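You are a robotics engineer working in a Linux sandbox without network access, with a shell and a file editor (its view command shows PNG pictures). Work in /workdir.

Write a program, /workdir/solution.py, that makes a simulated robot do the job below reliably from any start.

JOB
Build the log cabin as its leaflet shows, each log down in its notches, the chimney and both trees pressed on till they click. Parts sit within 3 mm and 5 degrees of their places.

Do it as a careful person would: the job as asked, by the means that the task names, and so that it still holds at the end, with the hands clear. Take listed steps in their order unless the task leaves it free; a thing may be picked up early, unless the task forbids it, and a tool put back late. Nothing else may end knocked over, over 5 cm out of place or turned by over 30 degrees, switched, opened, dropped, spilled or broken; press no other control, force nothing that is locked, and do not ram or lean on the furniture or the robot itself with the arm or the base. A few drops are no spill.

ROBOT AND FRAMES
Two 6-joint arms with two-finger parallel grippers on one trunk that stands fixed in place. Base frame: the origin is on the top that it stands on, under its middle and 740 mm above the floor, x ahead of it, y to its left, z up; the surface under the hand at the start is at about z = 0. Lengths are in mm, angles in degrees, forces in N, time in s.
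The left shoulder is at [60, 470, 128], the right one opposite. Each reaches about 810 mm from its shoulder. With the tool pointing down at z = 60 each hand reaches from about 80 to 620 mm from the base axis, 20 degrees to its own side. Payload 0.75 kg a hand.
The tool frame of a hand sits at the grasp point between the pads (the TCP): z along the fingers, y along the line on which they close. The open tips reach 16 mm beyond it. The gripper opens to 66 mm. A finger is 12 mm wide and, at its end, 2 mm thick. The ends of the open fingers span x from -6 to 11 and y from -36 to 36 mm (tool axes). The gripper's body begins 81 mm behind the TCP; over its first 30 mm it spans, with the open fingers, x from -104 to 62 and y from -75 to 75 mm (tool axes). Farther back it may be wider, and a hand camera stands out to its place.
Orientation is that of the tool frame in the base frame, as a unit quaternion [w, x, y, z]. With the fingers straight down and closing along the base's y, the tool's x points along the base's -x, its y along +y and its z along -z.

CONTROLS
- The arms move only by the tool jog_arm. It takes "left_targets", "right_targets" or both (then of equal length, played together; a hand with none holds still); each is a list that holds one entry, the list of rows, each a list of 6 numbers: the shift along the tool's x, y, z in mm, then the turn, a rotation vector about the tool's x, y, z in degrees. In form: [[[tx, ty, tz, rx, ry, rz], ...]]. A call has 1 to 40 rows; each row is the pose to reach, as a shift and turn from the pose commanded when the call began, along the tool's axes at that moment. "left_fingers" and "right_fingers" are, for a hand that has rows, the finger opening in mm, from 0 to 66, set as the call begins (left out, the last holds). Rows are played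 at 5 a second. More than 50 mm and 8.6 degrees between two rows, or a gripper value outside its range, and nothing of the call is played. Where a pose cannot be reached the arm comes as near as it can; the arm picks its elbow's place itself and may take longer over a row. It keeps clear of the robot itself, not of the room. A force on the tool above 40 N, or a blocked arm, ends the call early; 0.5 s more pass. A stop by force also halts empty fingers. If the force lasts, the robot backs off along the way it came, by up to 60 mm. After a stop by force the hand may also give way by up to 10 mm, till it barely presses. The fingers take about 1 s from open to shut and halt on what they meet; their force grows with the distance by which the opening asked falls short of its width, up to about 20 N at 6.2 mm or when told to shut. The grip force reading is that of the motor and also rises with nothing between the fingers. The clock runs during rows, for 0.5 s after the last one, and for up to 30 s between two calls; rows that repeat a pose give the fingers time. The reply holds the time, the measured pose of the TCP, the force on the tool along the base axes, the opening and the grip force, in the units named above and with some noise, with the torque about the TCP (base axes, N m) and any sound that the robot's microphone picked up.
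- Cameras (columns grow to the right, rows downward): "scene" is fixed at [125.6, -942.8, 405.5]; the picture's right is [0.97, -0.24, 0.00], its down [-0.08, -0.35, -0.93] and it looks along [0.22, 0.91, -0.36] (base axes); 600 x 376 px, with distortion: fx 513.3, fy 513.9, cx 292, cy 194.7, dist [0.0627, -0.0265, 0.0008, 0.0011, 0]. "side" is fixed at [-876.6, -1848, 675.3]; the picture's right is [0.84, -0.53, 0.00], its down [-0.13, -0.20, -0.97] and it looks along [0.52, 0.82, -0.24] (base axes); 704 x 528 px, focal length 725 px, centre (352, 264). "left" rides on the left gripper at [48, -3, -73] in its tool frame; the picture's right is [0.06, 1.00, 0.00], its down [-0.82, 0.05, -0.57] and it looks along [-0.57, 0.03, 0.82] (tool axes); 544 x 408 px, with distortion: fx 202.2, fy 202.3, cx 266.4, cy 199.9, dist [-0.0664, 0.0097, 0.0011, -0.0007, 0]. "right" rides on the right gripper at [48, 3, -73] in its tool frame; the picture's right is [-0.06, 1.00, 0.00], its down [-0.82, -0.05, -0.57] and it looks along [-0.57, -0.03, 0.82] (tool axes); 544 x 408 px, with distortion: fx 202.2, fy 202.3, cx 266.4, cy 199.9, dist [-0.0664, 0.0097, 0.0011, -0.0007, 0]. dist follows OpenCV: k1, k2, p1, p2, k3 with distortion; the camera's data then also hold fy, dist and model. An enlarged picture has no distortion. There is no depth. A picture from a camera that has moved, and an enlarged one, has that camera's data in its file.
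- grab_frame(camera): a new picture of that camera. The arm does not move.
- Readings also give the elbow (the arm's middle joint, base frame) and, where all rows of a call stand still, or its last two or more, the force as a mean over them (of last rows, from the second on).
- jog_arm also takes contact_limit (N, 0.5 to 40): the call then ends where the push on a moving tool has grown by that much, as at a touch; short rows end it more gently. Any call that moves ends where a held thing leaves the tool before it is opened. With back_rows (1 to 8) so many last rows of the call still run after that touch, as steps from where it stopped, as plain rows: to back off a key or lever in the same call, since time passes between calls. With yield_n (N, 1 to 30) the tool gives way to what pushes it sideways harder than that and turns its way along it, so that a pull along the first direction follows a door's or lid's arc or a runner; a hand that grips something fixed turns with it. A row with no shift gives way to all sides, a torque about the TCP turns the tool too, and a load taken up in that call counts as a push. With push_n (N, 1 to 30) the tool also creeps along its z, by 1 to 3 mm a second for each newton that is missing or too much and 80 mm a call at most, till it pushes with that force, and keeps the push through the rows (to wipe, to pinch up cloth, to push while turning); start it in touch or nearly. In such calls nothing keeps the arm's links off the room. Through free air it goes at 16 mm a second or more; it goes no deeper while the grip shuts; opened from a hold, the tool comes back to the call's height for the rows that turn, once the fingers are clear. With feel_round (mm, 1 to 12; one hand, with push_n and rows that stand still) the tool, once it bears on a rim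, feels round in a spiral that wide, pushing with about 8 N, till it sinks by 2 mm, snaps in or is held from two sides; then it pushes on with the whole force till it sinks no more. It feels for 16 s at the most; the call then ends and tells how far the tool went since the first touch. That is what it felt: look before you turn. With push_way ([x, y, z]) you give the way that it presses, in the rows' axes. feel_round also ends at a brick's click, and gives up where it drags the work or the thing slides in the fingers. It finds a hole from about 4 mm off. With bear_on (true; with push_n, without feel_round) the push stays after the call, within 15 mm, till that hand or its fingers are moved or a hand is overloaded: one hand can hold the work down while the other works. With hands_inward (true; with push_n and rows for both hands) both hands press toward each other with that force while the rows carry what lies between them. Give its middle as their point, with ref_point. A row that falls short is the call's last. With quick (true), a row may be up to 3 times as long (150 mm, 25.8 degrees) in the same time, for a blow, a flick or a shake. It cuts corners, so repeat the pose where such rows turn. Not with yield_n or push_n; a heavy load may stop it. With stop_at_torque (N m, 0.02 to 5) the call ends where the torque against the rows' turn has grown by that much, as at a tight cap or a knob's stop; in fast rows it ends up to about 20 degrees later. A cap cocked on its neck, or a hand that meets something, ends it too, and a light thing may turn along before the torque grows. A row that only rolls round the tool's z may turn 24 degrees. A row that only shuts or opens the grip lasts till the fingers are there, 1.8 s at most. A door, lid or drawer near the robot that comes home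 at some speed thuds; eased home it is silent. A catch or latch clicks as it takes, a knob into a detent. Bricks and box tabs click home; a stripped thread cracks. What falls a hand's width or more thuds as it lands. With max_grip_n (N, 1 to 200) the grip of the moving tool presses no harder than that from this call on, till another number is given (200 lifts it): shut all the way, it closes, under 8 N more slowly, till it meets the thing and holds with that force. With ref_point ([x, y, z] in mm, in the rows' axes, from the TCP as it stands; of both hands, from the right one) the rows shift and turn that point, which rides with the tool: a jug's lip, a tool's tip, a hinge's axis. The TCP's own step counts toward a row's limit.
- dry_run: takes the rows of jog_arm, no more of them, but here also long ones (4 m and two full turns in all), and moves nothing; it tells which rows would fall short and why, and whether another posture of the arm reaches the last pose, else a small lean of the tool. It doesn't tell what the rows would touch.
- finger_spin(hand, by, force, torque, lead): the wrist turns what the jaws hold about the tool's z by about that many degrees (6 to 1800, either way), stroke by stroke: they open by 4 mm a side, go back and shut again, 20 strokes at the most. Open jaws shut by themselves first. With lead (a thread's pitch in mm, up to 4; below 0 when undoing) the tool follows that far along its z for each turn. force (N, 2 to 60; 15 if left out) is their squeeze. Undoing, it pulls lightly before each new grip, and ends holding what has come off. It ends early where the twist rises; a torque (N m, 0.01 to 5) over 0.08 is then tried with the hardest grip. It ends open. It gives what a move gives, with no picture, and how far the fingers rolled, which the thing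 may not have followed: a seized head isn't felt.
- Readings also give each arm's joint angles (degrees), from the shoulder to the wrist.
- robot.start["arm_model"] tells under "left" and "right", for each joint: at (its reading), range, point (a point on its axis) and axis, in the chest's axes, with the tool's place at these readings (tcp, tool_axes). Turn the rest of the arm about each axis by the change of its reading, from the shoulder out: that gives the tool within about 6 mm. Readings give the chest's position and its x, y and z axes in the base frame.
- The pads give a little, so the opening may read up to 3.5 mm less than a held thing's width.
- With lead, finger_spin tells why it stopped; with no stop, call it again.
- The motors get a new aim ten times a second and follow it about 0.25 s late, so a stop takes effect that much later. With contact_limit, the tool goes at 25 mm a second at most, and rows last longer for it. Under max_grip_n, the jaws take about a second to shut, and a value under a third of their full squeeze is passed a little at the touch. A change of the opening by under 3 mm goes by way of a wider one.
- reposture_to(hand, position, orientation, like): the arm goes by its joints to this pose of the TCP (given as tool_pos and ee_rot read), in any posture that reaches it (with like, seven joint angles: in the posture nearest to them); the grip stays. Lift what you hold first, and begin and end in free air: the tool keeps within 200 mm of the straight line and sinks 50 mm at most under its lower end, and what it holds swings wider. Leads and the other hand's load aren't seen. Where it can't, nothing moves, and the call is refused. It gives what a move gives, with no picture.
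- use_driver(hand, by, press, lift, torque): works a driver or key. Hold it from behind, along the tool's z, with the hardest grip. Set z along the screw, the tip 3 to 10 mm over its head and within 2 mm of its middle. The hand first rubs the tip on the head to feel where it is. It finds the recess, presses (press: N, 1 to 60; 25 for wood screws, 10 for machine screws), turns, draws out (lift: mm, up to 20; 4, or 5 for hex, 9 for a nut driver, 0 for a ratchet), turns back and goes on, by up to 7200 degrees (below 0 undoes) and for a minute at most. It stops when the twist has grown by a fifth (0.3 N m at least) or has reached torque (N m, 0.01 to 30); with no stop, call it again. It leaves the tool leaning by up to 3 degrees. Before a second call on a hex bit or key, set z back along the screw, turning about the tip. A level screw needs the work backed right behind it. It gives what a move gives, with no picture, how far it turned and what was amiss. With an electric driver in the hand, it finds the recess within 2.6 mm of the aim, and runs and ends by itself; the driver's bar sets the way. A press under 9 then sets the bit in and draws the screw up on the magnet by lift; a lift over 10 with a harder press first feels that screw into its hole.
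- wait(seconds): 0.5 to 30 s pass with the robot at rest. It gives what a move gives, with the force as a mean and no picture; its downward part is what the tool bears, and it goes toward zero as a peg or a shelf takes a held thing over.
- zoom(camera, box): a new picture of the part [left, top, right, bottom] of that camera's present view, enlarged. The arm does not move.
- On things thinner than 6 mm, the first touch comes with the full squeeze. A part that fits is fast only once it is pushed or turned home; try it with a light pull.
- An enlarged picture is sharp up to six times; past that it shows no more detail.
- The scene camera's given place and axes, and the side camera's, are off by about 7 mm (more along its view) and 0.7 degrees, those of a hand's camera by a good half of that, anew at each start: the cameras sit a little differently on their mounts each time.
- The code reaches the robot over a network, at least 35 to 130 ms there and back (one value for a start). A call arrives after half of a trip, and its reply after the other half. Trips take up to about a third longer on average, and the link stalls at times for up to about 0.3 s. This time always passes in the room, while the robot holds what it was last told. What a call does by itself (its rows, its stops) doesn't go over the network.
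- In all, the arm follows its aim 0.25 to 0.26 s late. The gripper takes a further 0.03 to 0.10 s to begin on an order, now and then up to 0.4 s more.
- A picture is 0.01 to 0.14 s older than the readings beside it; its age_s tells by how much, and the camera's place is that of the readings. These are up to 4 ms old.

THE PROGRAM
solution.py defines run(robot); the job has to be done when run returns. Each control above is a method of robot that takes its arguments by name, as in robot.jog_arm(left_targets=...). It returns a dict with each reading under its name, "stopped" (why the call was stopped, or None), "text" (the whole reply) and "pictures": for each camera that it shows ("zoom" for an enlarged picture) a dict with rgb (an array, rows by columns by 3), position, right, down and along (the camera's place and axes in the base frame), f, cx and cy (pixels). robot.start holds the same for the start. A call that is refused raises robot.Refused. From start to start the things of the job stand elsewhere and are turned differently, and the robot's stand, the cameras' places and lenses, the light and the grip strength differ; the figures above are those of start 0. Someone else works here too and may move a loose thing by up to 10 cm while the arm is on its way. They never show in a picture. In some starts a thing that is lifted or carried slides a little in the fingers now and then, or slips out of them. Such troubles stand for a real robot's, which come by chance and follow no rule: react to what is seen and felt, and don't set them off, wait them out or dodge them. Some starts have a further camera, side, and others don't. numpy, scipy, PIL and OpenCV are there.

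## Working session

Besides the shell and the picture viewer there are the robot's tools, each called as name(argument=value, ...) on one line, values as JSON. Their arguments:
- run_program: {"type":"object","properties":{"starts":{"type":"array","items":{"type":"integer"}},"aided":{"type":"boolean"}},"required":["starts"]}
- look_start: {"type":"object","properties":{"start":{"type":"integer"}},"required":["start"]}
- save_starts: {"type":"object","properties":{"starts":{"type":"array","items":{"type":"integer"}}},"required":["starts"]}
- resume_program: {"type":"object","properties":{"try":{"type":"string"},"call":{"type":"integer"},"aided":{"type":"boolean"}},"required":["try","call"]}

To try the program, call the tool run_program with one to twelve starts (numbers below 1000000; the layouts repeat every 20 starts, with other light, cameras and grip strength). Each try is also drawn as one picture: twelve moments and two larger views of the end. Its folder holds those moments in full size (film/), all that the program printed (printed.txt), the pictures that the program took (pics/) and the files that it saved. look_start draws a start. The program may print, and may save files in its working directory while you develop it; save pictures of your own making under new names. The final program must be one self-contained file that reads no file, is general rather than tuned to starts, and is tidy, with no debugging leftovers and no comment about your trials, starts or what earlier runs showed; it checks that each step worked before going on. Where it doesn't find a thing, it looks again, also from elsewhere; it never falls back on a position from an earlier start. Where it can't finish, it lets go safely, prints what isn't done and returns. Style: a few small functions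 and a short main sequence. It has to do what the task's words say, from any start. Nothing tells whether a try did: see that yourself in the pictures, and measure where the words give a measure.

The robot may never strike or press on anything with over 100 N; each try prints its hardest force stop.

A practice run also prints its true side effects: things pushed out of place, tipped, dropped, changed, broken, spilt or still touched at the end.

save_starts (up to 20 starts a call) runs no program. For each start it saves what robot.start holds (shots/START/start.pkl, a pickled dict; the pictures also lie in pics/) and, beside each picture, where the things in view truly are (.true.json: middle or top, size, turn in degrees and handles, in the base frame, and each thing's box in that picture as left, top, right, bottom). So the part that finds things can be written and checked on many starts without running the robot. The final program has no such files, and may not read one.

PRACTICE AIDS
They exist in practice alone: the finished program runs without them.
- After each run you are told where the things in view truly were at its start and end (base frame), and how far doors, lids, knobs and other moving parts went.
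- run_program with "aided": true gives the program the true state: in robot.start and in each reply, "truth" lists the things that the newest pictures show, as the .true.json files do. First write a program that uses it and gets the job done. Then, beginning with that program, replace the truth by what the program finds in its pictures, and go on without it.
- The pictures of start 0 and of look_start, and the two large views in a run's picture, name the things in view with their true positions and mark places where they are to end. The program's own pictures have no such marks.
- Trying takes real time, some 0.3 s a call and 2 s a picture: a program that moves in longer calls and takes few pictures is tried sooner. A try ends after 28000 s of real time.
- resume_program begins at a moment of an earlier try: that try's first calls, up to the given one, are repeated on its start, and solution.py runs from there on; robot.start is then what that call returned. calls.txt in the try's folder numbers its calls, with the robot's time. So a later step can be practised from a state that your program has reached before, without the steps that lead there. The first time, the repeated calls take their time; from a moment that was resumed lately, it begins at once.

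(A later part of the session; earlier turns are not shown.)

```bash
cd /workdir && cat src/10_geometry.py src/15_parts.py src/20_vision.py
```

```text
from collections import namedtuple
from contextlib import suppress
from functools import cached_property
from itertools import combinations, islice, product
from operator import attrgetter, itemgetter

import cv2
import numpy as np
from scipy.linalg import block_diag
from scipy.spatial import ConvexHull
from scipy.spatial.distance import cdist
from scipy.spatial.transform import Rotation

# ---------------------------------------------------------------- poses (4 x 4, mm and degrees)


def shift(x=0.0, y=0.0, z=0.0):
    T = np.eye(4)
    T[:3, 3] = x, y, z
    return T


def turn(x=0.0, y=0.0, z=0.0):
    T = np.eye(4)
    T[:3, :3] = cv2.Rodrigues(np.radians([x, y, z]))[0]
    return T


def frame(origin, x, y, z):
    T = shift(*origin)
    T[:3, :3] = Rotation.from_matrix(np.column_stack([x, y, z])).as_matrix()
    return T


def motion(v):
    return shift(*v[:3]) @ turn(*v[3:])


def motion_of(T):
    return np.r_[T[:3, 3], Rotation.from_matrix(T[:3, :3]).as_rotvec(degrees=True)]


def between(A, B):
    """Shift and turn that lead from pose A to pose B, in A's axes."""
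    return motion_of(inv(A) @ B)


def apply(T, points):
    return np.asarray(points, float) @ T[:3, :3].T + T[:3, 3]


def unit(v):
    return v / np.maximum(norm(v, axis=-1, keepdims=True), 1e-9)


def yaw_of(T):
    return np.degrees(np.arctan2(T[1, 0], T[0, 0]))


inv, norm, random = np.linalg.inv, np.linalg.norm, np.random.default_rng(0)

# ---------------------------------------------------------------- shapes

TABLE, BOARD, GRASS, LOG, BARK, FIR, BRICK, DOOR, PEG, FINGER = range(10)


class Shape:
    """A union of coloured convex pieces, with sample points along their edges."""

    def __init__(self, pieces, step=3.0):
        self.pieces, samples = [], []
        for colour, corners in pieces:
            corners = np.asarray(corners, float)
            hull = ConvexHull(corners)
            middle = (corners.min(0) + corners.max(0)) / 2
            planes = np.unique(hull.equations.round(4), axis=0)
            self.pieces.append((colour, planes, middle, norm(corners - middle, axis=1).max()))
            for i, j, k in [(i, j, k) for i, row in enumerate(hull.neighbors) for k, j in enumerate(row) if j > i]:
                n1, n2 = hull.equations[i, :3], hull.equations[j, :3]
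                a, b = corners[np.delete(hull.simplices[i], k)]
                count = max(1, round(norm(b - a) / step)) if n1 @ n2 < 0.9999 else 0
                samples += [np.r_[a + (b - a) * (s + 0.5) / count, (b - a) / count, n1, n2, colour]
                            for s in range(count)]
        samples = np.array(samples)
        samples = samples[self.distance(samples[:, :3]) > -0.1]
        self.points, self.steps, self.face1, self.face2 = np.split(samples[:, :12], 4, axis=1)
        self.colours = samples[:, 12].astype(int)
        self.hulls = [np.asarray(corners, float) for _, corners in pieces]
        self.corners = np.vstack(self.hulls)
        cells = np.vstack([self.corners, self.points])
        self.cloud = cells[np.unique((cells / 5).round(), axis=0, return_index=True)[1]]
        self.radius = norm(self.corners, axis=1).max()
        self.colour = pieces[0][0]
        core = (self.points - 2 * unit(self.face1 + self.face2))[self.colours == self.colour]
        self.core, self.middle = random.permutation(core)[:100], core.mean(0)

    def heights(self, pose):
        return apply(pose, self.corners)[:, 2]

    def distance(self, points):
        """About how far the points lie outside the shape; negative inside."""
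        return np.min([(points @ p[:, :3].T + p[:, 3]).max(1) for _, p, _, _ in self.pieces], axis=0)


def box(xs, ys, zs):
    return np.array([(x, y, z) for x in xs for y in ys for z in zs], float)


def beam(xs, half_section):
    """A prism along x whose section is the given (y, z) points and their mirror images."""
    return np.array([(x, s * y, z) for x in xs for y, z in half_section for s in (-1, 1)], float)


def lathe(outline, at=(0, 0, 0), sides=20):
    """A round piece about z from its (radius, z) points."""
    angles = np.arange(sides) * 2 * np.pi / sides
    return np.array([(r * np.cos(a), r * np.sin(a), z) for r, z in outline for a in angles]) + at


# ---------------------------------------------------------------- the kit

UPPER_HALF = [(11, 0), (9.3, 6.6), (4.2, 12)]
LOWER_HALF = [(y, -z) for y, z in UPPER_HALF]
PEG_OUTLINE = [(3, 0), (3, 8.5), (1.8, 10)]
PLATE_TOP, CABIN_Y, DOOR_Y, TREE_X, TREE_Y, CHIMNEY_X, RIDGE_TOP = 18, 20, -38, 75, -78, 50, 64.5


def log_pieces(length, section):
    half = length / 2
    waist = [(y, z) if abs(z) < 6 else (9.45, 6 * np.sign(z)) for y, z in section if abs(z) < 10]
    spans = [(-half, 13.3 - half), (36.7 - half, half - 36.7), (half - 13.3, half)]
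    return [(LOG, beam((-half, half), waist))] + [(LOG, beam(span, section)) for span in spans]


def gable_pieces():
    cheek = np.array([(x, y, z) for x, z in [(8.4, 0), (8.4, 43), (62.5, 5.6), (62.5, 0)] for y in (-9.3, 9.3)])
    plate = [cheek, cheek * [-1, 1, 1], box((-8.4, 8.4), (-9.3, 9.3), (0, 29.4))]
    return log_pieces(125, LOWER_HALF + [(10, 4)]) + [(LOG, corners) for corners in plate]


def base_pieces():
    pieces = [(GRASS, np.vstack([box((a - 110, 110 - a), (b - 100, 100 - b), (c, PLATE_TOP - c))
                                 for a, b, c in [(0, 1.2, 1.2), (1.2, 0, 1.2), (1.2, 1.2, 0)]]))]
    frame = (PLATE_TOP, PLATE_TOP + 7.7)
    for s in (-1, 1):
        sill = shift(60 * s, CABIN_Y, PLATE_TOP) @ turn(z=90)
        pieces += [(LOG, apply(sill, corners)) for _, corners in log_pieces(125, UPPER_HALF)]
        pieces += [(PEG, lathe(PEG_OUTLINE, (TREE_X * s, TREE_Y, PLATE_TOP), 12)),
                   (BARK, box((-20.5, 20.5), (DOOR_Y + 4.9 * s, DOOR_Y + 7.5 * s), frame)),
                   (BARK, box((17.9 * s, 20.5 * s), (DOOR_Y - 7.5, DOOR_Y + 7.5), frame))]
    return pieces


def roof_pieces():
    slope = np.array([(x, y, z) for x in (-90, 90) for y, z in [(0, 55), (0, 49), (70, 6.5), (69.5, 0)]])
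    return [(BARK, slope), (BARK, slope * [1, -1, 1]), (BARK, box((-90, 90), (-8.7, 8.7), (49.3, RIDGE_TOP))),
            (PEG, lathe(PEG_OUTLINE, (CHIMNEY_X, 0, RIDGE_TOP), 12))]


def tree_pieces():
    tiers = [[(15, 12), (15, 21), (9, 34)], [(12, 34), (6, 47)], [(8.3, 47), (1, 63.6)]]
    return [(FIR, lathe(tier)) for tier in tiers] + [(BARK, lathe([(9, 0), (9, 12)]))]


def pole_pieces():
    return [(BARK, apply(turn(y=90), lathe([(7, -79), (7, 79)])))]


def door_pieces():
    return [(DOOR, box((-17, 17), (-4, 4), (-26, 26))), (PEG, box((-8, 8), (-4.3, 4.3), (6.7, 19)))]


def chimney_pieces():
    return [(BRICK, lathe([(8.9, 0), (8.9, 26)])), (BRICK, lathe([(10.5, 26), (10.5, 29.5)]))]


class Kind:
    """A sort of part.

    alike: the turns that leave it the same; nearly: those that change only a detail.
    grips: frames at which the finger tips may end, coming down along z and closing along y.
    depth: how far it goes down into its place from where it first meets it.
    falls: the turns at which it can lie, other than upright.
    """

    def __init__(self, name, pieces, alike=(), nearly=(), grips=(), depth=0, falls=(), clicks=False):
        self.name, self.shape = name, Shape(pieces, 3 if np.ptp(pieces[0][1]) > 60 else 2)
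        self.alike, self.nearly = [np.eye(4), *alike], [np.eye(4), *nearly]
        self.grips, self.depth, self.clicks = grips, depth, clicks
        self.rests = [shift(z=-self.shape.heights(way).min()) @ way for way in (np.eye(4), *falls)]

    def width(self, hold):
        """How wide it is between the pads of a hand that has this pose on it."""
        probes = box((-1, 3, 8), np.arange(-33, 33, 0.5), (-4, 2, 8, 14))
        inside = probes[self.shape.distance(apply(hold, probes)) < 0.25, 1]
        return inside.max(initial=0) - inside.min(initial=0)


def spots(z, offset, roll=0):
    return [turn(x=a) @ shift(x, 0, z) for a in {roll, -roll} for x in {0, offset, -offset}]


def by_the_foot(y, z):
    """The grip across the lower end of a part that has fallen over, which leaves its top to the other hand."""
    return [shift(0, y, z) @ turn(x=-105) @ turn(z=90)]


SLANTED = spots(-5, 0, 13) + spots(-4, 0, 25) + spots(-3.5, 0, 46) + spots(-3.5, 0, 70) + spots(-3.5, 0, 90)
FLAT = [shift(x * s, -5, z) @ turn(x=-90) @ turn(y=19 * s)  # across a gable that has fallen over
        for x, z in [(10, 15.5), (41, 7)] for s in (1, -1)]
BY_A_CORNER = [shift(3 * s, 0, 10) @ turn(y=45 * s) for s in (1, -1)]  # of a door that stands on its long edge
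HALF_TURN = [turn(z=180)]
FLIPS = [turn(z=180), turn(x=180), turn(y=180)]
SPINS = [turn(z=a) for a in range(15, 360, 15)]
ROLLS = [turn(x=a) for a in (104, 133, 76, 47, 23, 157)]
OVAL = UPPER_HALF + LOWER_HALF
BASE = Kind("base", base_pieces(), nearly=SPINS[5::6])
LONG_LOG = Kind("long log", log_pieces(170, OVAL), FLIPS, grips=spots(-6, 22) + SLANTED, depth=6, falls=ROLLS)
SHORT_LOG = Kind("short log", log_pieces(125, OVAL), FLIPS, grips=spots(-6, 12) + SLANTED, depth=6, falls=ROLLS)
GABLE = Kind("gable", gable_pieces(), HALF_TURN, grips=spots(8, 28) + FLAT, depth=6, falls=[turn(x=90)])
POLE = Kind("ridge pole", pole_pieces(), FLIPS, grips=spots(-4.5, 20) + spots(-3.5, 0, 18) + spots(-3, 0, 36), depth=14)
ROOF = Kind("roof", roof_pieces(), nearly=HALF_TURN, grips=spots(52, 20), depth=8)
PANEL = Kind("door", door_pieces(), HALF_TURN, nearly=[turn(y=180)], depth=8, falls=[turn(x=90), turn(y=90)],
             grips=[shift(0, y, 6) @ turn(z=90) for y in (0, 4, -4)] + BY_A_CORNER + by_the_foot(-3, -12))
CHIMNEY = Kind("chimney", chimney_pieces(), SPINS, depth=10, falls=[turn(x=87)], clicks=True,
               grips=[shift(z=12) @ spin for spin in SPINS[:12]] + by_the_foot(-6, 4))
TREE = Kind("tree", tree_pieces(), SPINS, depth=10, falls=[turn(x=104)], clicks=True,
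            grips=[shift(z=9) @ spin for spin in SPINS[:12]] + by_the_foot(-6, 4))


def layer(kind, z):
    if kind is LONG_LOG:
        return [(kind, shift(0, CABIN_Y + y, z)) for y in (37.5, -37.5)]
    return [(kind, shift(x, CABIN_Y, z) @ turn(z=90)) for x in (-60, 60)]


# The leaflet's steps: each part and its place on the base. The chimney's is on the roof.
LEAFLET = [
    *layer(LONG_LOG, 29.9), *layer(SHORT_LOG, 41.7), *layer(LONG_LOG, 53.5), *layer(SHORT_LOG, 65.4),
    *layer(LONG_LOG, 77.3), *layer(GABLE, 89.3),
    (POLE, shift(0, CABIN_Y, 126)),
    (PANEL, shift(0, DOOR_Y, 44)),
    (ROOF, shift(0, CABIN_Y, 89.3)),
    (CHIMNEY, shift(CHIMNEY_X, 0, RIDGE_TOP)),
    (TREE, shift(-TREE_X, TREE_Y, PLATE_TOP)),
    (TREE, shift(TREE_X, TREE_Y, PLATE_TOP)),
]


# ---------------------------------------------------------------- fitting shapes to pictures

# log(R/G), log(B/G) and log brightness of each colour, and how much these vary within a picture
TINTS = np.array([(0.23, -0.25, 4.80), (0.17, -0.19, 5.00), (-0.17, -0.35, 4.68), (0.38, -0.54, 4.60),
                  (0.25, -0.11, 4.00), (-0.33, -0.37, 4.03), (0.81, -0.14, 4.10), (0.55, -0.12, 4.10),
                  (0.17, -0.26, 4.95), (0.09, -0.02, 3.70)], np.float32)
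TINT_SPREAD = np.array([0.05, 0.06, 0.3], np.float32)


def tint(rgb):
    c = np.log(rgb.astype(np.float32) + 8)
    return np.stack([c[..., 0] - c[..., 1], c[..., 2] - c[..., 1], c.mean(-1)], -1) / TINT_SPREAD


def palette(rgb):
    """The colours' tints under the colour cast that best explains the picture."""
    samples, trials = tint(cv2.blur(rgb, (3, 3))[::10, ::10]).reshape(-1, 3), []
    for cast in product((-2, 0, 2, 4), (-2, 0, 2), (0,)):
        for _ in range(6):
            misses = samples[:, None] - TINTS / TINT_SPREAD - cast
            nearest = norm(misses, axis=2).argmin(1)
            misses = misses[np.arange(len(samples)), nearest]
            weight = 1 / (np.bincount(nearest)[nearest] + 0.05 * len(samples)) * np.where(nearest == FINGER, 0.2, 1)
            fits = weight * np.exp(-0.5 * (misses ** 2).sum(1))
            cast = cast + fits @ misses / (fits.sum() + 1e-9)
        trials.append((fits.sum() - 0.01 * cast @ cast, *cast))
    return (TINTS / TINT_SPREAD + max(trials)[1:]).astype(np.float32)


def hinges(points, axes):
    return np.radians(np.c_[np.cross(points, axes), axes])


class Body:
    """A frame, perhaps with a shape, that rides on its parent."""

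    def __init__(self, shape=None, local=np.eye(4), parent=None):
        self.shape, self.local, self.parent = shape, local, parent

    @property
    def pose(self):
        return self.parent.pose @ self.local if self.parent else self.local

    def put(self, pose, parent=None):
        self.parent, self.local = parent, inv(parent.pose) @ pose if parent else pose

    def pivot(self):
        """The axes about which it is adjusted: those of the hand that holds it, else upright ones at its origin."""
        return self.parent.pose if self.parent and not self.parent.shape else shift(*self.pose[:3, 3])

    def twists(self):
        """For each of its errors, how that shifts the point at the base frame's origin and how it turns."""
        T = self.pivot()
        return np.vstack([np.c_[T[:3, :3].T, np.zeros((3, 3))], hinges(T[:3, 3], T[:3, :3].T)])

    def nudge(self, errors):
        self.put(self.pivot() @ motion(errors) @ inv(self.pivot()) @ self.pose, self.parent)

    def rides_on(self, other):
        return self is other or (self.parent is not None and self.parent.rides_on(other))


def misfit(body, pose):
    """How far the body's corners lie at most beside, and above or below, where they would be at the pose."""
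    off = apply(body.pose, body.shape.corners) - apply(pose, body.shape.corners)
    return norm(off[:, :2], axis=1).max(), max(off[:, 2], key=abs)


class View:
    """A picture, the camera that took it and the grippers that may hide things in it."""

    def __init__(self, picture, camera, grippers, colours):
        self.rgb, self.camera, self.grippers, self.colours = np.float32(picture["rgb"]), camera, grippers, colours
        f = picture["f"]
        self.K = np.array([[f, 0, picture["cx"] - 0.5], [0, picture.get("fy", f), picture["cy"] - 0.5], [0, 0, 1]])
        self.dist = np.array(picture.get("dist", np.zeros(5)), float)
        self.size = np.array(self.rgb.shape[1::-1])

    @property
    def eye(self):
        return self.camera.pose[:3, 3]

    def frozen(self):
        """The view, no longer following the hand that took it."""
        self.camera, *self.grippers = [Body(body.shape, body.pose) for body in [self.camera, *self.grippers]]
        return self

    def project(self, points):
        c = apply(inv(self.camera.pose), points)
        x, y = (c[:, :2] / np.maximum(c[:, 2:], 1e-3)).clip(-3, 3).T
        k1, k2, p1, p2, k3 = self.dist
        r2 = x * x + y * y
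        bend = 1 + r2 * (k1 + r2 * (k2 + r2 * k3))
        bent = np.c_[x * bend + 2 * p1 * x * y + p2 * (r2 + 2 * x * x),
                     y * bend + 2 * p2 * x * y + p1 * (r2 + 2 * y * y)]
        return bent * np.diag(self.K)[:2] + self.K[:2, 2]

    def rays(self, pixels):
        flat = cv2.undistortPoints(np.asarray(pixels, float)[:, None], self.K, self.dist)[:, 0]
        return unit(np.c_[flat, np.ones(len(flat))] @ self.camera.pose[:3, :3].T)

    def contains(self, pixels, margin=4):
        return ((pixels > margin) & (pixels < self.size - 1 - margin)).all(-1)

    def holds(self, body):
        return self.contains(self.project(apply(body.pose, body.shape.core))).all()

    def along(self, pixels, normals, offsets):
        """Colours at the offsets along a line through each pixel."""
        at = pixels[:, None] + normals[:, None] * np.atleast_2d(offsets)[..., None]
        return cv2.remap(self.rgb, at.astype(np.float32), None, cv2.INTER_LINEAR, borderMode=cv2.BORDER_REPLICATE)

    @cached_property
    def likeness(self):
        """For each pixel and colour, from -1 (another colour fits it better) to 1 (none does)."""
        misfit = (self.colours ** 2).sum(1) - 2 * tint(cv2.GaussianBlur(self.rgb, (0, 0), 0.7)) @ self.colours.T
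        best = misfit.min(2, keepdims=True)
        second = np.where(misfit == best, np.inf, misfit).min(2, keepdims=True)
        return np.tanh((np.where(misfit == best, second, best) - misfit) / 4)

    def cells(self, pixels):
        column, row = np.moveaxis(pixels.round().astype(int).clip(0, self.size - 1), -1, 0)
        return row, column


def cast(origin, rays, bodies):
    """Distance, index of the body and colour that each ray meets first."""
    depth, owner = np.full(len(rays), np.inf), np.full(len(rays), -1)
    colours = np.full(len(rays), TABLE)
    for index, body in enumerate(bodies):
        T = body.pose
        start = (origin - T[:3, 3]) @ T[:3, :3]
        near = np.flatnonzero(passes(rays, T[:3, 3] - origin, body.shape.radius))
        local = rays[near] @ T[:3, :3]
        for colour, planes, middle, radius in body.shape.pieces if len(near) else ():
            close = passes(local, middle - start, radius)
            if close.any():
                slope = planes[:, :3] @ local[close].T + 1e-12
                cut = -(planes[:, :3] @ start + planes[:, 3])[:, None] / slope
                enter, leave = np.where(slope < 0, cut, 0).max(0), np.where(slope > 0, cut, np.inf).min(0)
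                hit = (enter > 0) & (enter < leave) & (enter < depth[near[close]])
                which = near[close][hit]
                depth[which], owner[which], colours[which] = enter[hit], index, colour
    return depth, owner, colours


def passes(rays, middle, radius):
    gap = middle @ middle - radius * radius
    return rays @ middle > (np.sqrt(gap) if gap > 0 else -np.inf)


class Outline:
    """The points of the bodies' outlines that should show in a view, and where the picture has such edges."""

    def __init__(self, view, bodies, scenery=()):
        known, eye = list(dict.fromkeys([*bodies, *scenery])), view.eye
        self.view, solids = view, list(dict.fromkeys(known + view.grippers))
        rows = np.vstack([self.rim(body, index, eye) for index, body in enumerate(bodies)])
        rows = rows[view.contains(view.project(rows[:, :3]))]
        points, outward, owner, colour = rows[:, :3], rows[:, 3:6], rows[:, 6], rows[:, 7].astype(int)
        pixels = view.project(points)
        tangents = view.project(points + 0.1 * rows[:, 8:11]) - pixels
        normals = unit(tangents) @ [[0, 1], [-1, 0]]
        scale = ((view.project(points + 0.1 * outward) - pixels) * normals).sum(1) * 10
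        normals, scale = normals * np.sign(scale)[:, None], np.maximum(abs(scale), 1e-3)
        probes = points + outward / scale[:, None] * np.array([-3, -0.5, 0.5, 3.5])[:, None, None]
        depth, met, seen = [a.reshape(4, -1) for a in cast(eye, unit(probes.reshape(-1, 3) - eye), solids)]
        change = (TINTS[seen[2]] - TINTS[colour]) / TINT_SPREAD
        change[colour == FINGER] = 0, -2, 3
        change[(colour == BARK) & (seen[2] == TABLE)] = -1.8, -1.3, 2.7
        change[(colour == LOG) & (seen[2] == TABLE)] = -3.5, 3.7, 0.8
        keep = ((met[1] == owner) & (seen[0] == colour) & (seen[1] == colour) & (seen[2] == seen[3])
                & (met < len(known)).all(0) & (depth[2] > norm(points - eye, axis=1) - 3) & (norm(change, axis=1) > 1.5))
        self.points, self.pixels, self.normals = points[keep], pixels[keep], normals[keep]
        self.gradient, self.change = (outward * scale[:, None])[keep], change[keep]
        self.owner, self.colour = owner[keep].astype(int), colour[keep]
        self.length = np.minimum(norm(tangents[keep], axis=1) * 10, 6)
        self.tolerance = np.hypot(0.75, 0.3 * scale[keep])

    @staticmethod
    def rim(body, index, eye):
        shape, T = body.shape, body.pose
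        sight = shape.points - (eye - T[:3, 3]) @ T[:3, :3]
        on = (sight * shape.face1).sum(1) * (sight * shape.face2).sum(1) < 0
        outward = unit(np.cross(sight[on], shape.steps[on]))
        outward *= np.sign((outward * (shape.face1 + shape.face2)[on]).sum(1))[:, None]
        return np.c_[apply(T, shape.points[on]), outward @ T[:3, :3].T, np.full(on.sum(), index),
                     shape.colours[on], shape.steps[on] @ T[:3, :3].T]

    def search(self, reach):
        """Offsets (pixels) and scores (0 to 1) of the three best matching colour steps within reach of each point."""
        most = int(np.ceil(reach.max()))
        line = tint(self.view.along(self.pixels, self.normals, np.arange(-most - 3, most + 4)))
        step = 0.5 * (line[:, 4:] + line[:, 3:-1] - line[:, 1:-3] - line[:, :-4])
        step[self.colour == FINGER, :, 0] = 0
        size = norm(self.change, axis=1)[:, None]
        ahead = (step * self.change[:, None]).sum(2) / size
        likeness = ahead.clip(0) / np.maximum(norm(step, axis=2), 1e-6)
        score = (np.minimum(ahead / np.minimum(0.6 * size, 3.5), 1).clip(0) ** 2 * likeness ** 2)[:, 1:-1]
        score *= (ahead[:, 1:-1] >= ahead[:, :-2]) & (ahead[:, 1:-1] > ahead[:, 2:])
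        score *= abs(np.arange(-most, most + 1)) < reach[:, None] + 1
        best = np.argsort(-score, axis=1)[:, :3]
        return best - most, np.take_along_axis(score, best, 1)

    def shaded(self):
        """Where a dark part meets ground as dark as itself, so that no edge need show."""
        brightness = tint(self.view.along(self.pixels, self.normals, [3]))[:, 0, 2]
        return np.maximum(brightness, self.view.colours[self.colour, 2]) < self.view.colours[BARK, 2] + 1

    def sharpen(self, offset):
        """Where the colour is an even mix of those on both sides of the step."""
        line = self.view.along(self.pixels, self.normals, offset[:, None] + np.arange(-2.5, 2.6, 0.25))
        mix = (line[:, :3].mean(1) + line[:, -3:].mean(1)) / 2
        inside = ((tint(line) - tint(mix)[:, None]) * self.change[:, None]).sum(2) < 0
        return offset + 0.25 * inside.sum(1) - 2.625


class Belief:
    """How far each frame may be from where it is taken to be, and how these errors hang together."""

    def __init__(self, slacks):
        ends = np.cumsum([len(slack) for slack in slacks.values()])
        self.slots = {frame: slice(end - len(slacks[frame]), end) for frame, end in zip(slacks, ends)}
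        self.covariance = np.diag(np.concatenate(list(slacks.values())) ** 2.0)

    def loosen(self, frame, slack, kept=1):
        """Keep this share of the frame's errors and add new ones."""
        scale, added = np.ones(len(self.covariance)), np.zeros(len(self.covariance))
        scale[self.slots[frame]], added[self.slots[frame]] = kept, np.square(slack)
        self.covariance = self.covariance * np.outer(scale, scale) + np.diag(added)

    def snapshot(self):
        return [(thing, dict(vars(thing))) for thing in (self, *self.slots)]


def restore(snapshot):
    for thing, state in snapshot:
        vars(thing).update(state)


class Fit:
    """Corrects the belief's frames till the bodies' outlines lie on the picture's edges."""

    SWELL = 0.4  # pixels by which blur may make a whole body look larger or smaller

    def __init__(self, view, bodies, belief, scenery=(), reaches=(45, 8, 0)):
        self.view, self.bodies, self.belief = view, bodies, belief
        self.prior = block_diag(belief.covariance, np.eye(len(bodies)) * self.SWELL ** 2)
        self.gone, self.knowledge = np.zeros(len(self.prior)), np.zeros_like(self.prior)
        self.lengths = self.agreed = np.zeros(len(bodies))
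        for reach in reaches:
            outline = Outline(view, bodies, scenery)
            if len(outline.points) > 5:
                self.refine(outline, reach)
        posterior = np.linalg.solve(np.eye(len(self.prior)) + self.prior @ self.knowledge, self.prior)
        belief.covariance = ((posterior + posterior.T) / 2)[:-len(bodies), :-len(bodies)]

    def jacobian(self, outline):
        wrenches, columns = np.c_[outline.gradient, np.cross(outline.points, outline.gradient)], []
        for frame in self.belief.slots:
            carried = np.array([body.rides_on(frame) for body in self.bodies], float) - outline.view.camera.rides_on(frame)
            columns.append(wrenches @ frame.twists().T * carried[outline.owner, None])
        return np.hstack(columns + [np.eye(len(self.bodies))[outline.owner]])

    def refine(self, outline, reach):
        """One round that heeds edges up to about this many pixels off."""
        J = self.jacobian(outline)
        used = np.flatnonzero(J.any(0))
        J, prior, gone = J[:, used], self.prior[np.ix_(used, used)], self.gone[used]
        reaches = np.minimum(3.5 * np.sqrt(((J @ prior) * J).sum(1)), reach)
        offsets, scores = outline.search(1.5 + np.hypot(reaches, 2 * outline.tolerance))
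        if not reach:
            offsets = np.column_stack([outline.sharpen(column) for column in offsets.T])
        offsets = offsets + (J @ gone)[:, None]
        if not gone.any():
            gone = consensus(J, prior, offsets, scores * outline.length[:, None], outline.tolerance + reaches / 20)
        for share in np.geomspace(1, 0.2, 6):
            spread = np.hypot(share * np.minimum(reaches / 3, 5), outline.tolerance)[:, None]
            chance = scores * np.exp(-0.5 * ((offsets - (J @ gone)[:, None]) / spread) ** 2)
            chance *= outline.length[:, None] / 12 / spread ** 2 / (chance.sum(1, keepdims=True) + 0.3)
            knowledge = J.T @ (J * chance.sum(1, keepdims=True))
            pull = np.linalg.solve(np.eye(len(used)) + knowledge @ prior, J.T @ (chance * offsets).sum(1))
            gone = prior @ pull
        agrees = ((abs(offsets - (J @ gone)[:, None]) < 2 * outline.tolerance[:, None]) & (scores > 0.25)).any(1)
        self.lengths, self.agreed = (np.bincount(outline.owner, outline.length * counts, len(self.bodies))
                                     for counts in (agrees | ~outline.shaded(), agrees))
        step = self.prior[:, used] @ pull - self.gone
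        for frame, slot in self.belief.slots.items():
            frame.nudge(step[slot])
        self.gone[:-len(self.bodies)] += step[:-len(self.bodies)]
        self.knowledge = np.zeros_like(self.prior)
        self.knowledge[np.ix_(used, used)] = knowledge
        self.surprise = gone @ pull  #DEV

    def seen(self, *bodies):
        """The length in pixels of these bodies' outlines that should show."""
        return sum(self.lengths[self.bodies.index(body)] for body in bodies)

    def shown(self, *bodies):
        """How much of that lies on edges."""
        return sum(self.agreed[self.bodies.index(body)] for body in bodies)

    def support(self, *bodies):
        return self.shown(*bodies) / max(self.seen(*bodies), 1)

    def doubts(self, body, least):
        """Whether enough of the body should show to tell, and less than this share of it does."""
        return self.seen(body) > 60 and self.support(body) < least


def consensus(J, prior, offsets, scores, tolerance):
    """Of the errors that would explain a few edges picked at random, those that explain the most of the rest."""
    links = J @ prior
    odds = (scores * np.sqrt((links * J).sum(1))[:, None]).ravel() + 1e-9
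    point, edge = np.divmod(random.choice(len(odds), (600, 5), p=odds / odds.sum()), scores.shape[1])
    overlap = links[point] @ J[point].transpose(0, 2, 1) + np.eye(5) * tolerance[point, None] ** 2
    pulls = np.linalg.solve(overlap, offsets[point, edge, None])
    pulls[0] = 0
    guesses, some = (links[point] * pulls).sum(1), slice(None, None, 1 + len(J) // 400)
    misses = (offsets[some] - (guesses @ J[some].T)[..., None]) / tolerance[some, None]
    votes = (scores[some] / (1 + misses ** 2 / 2) ** 2).max(2).mean(1) * len(J) / 12
    return guesses[np.argmax(votes - 0.5 * (pulls[..., 0] * offsets[point, edge]).sum(1))]
```

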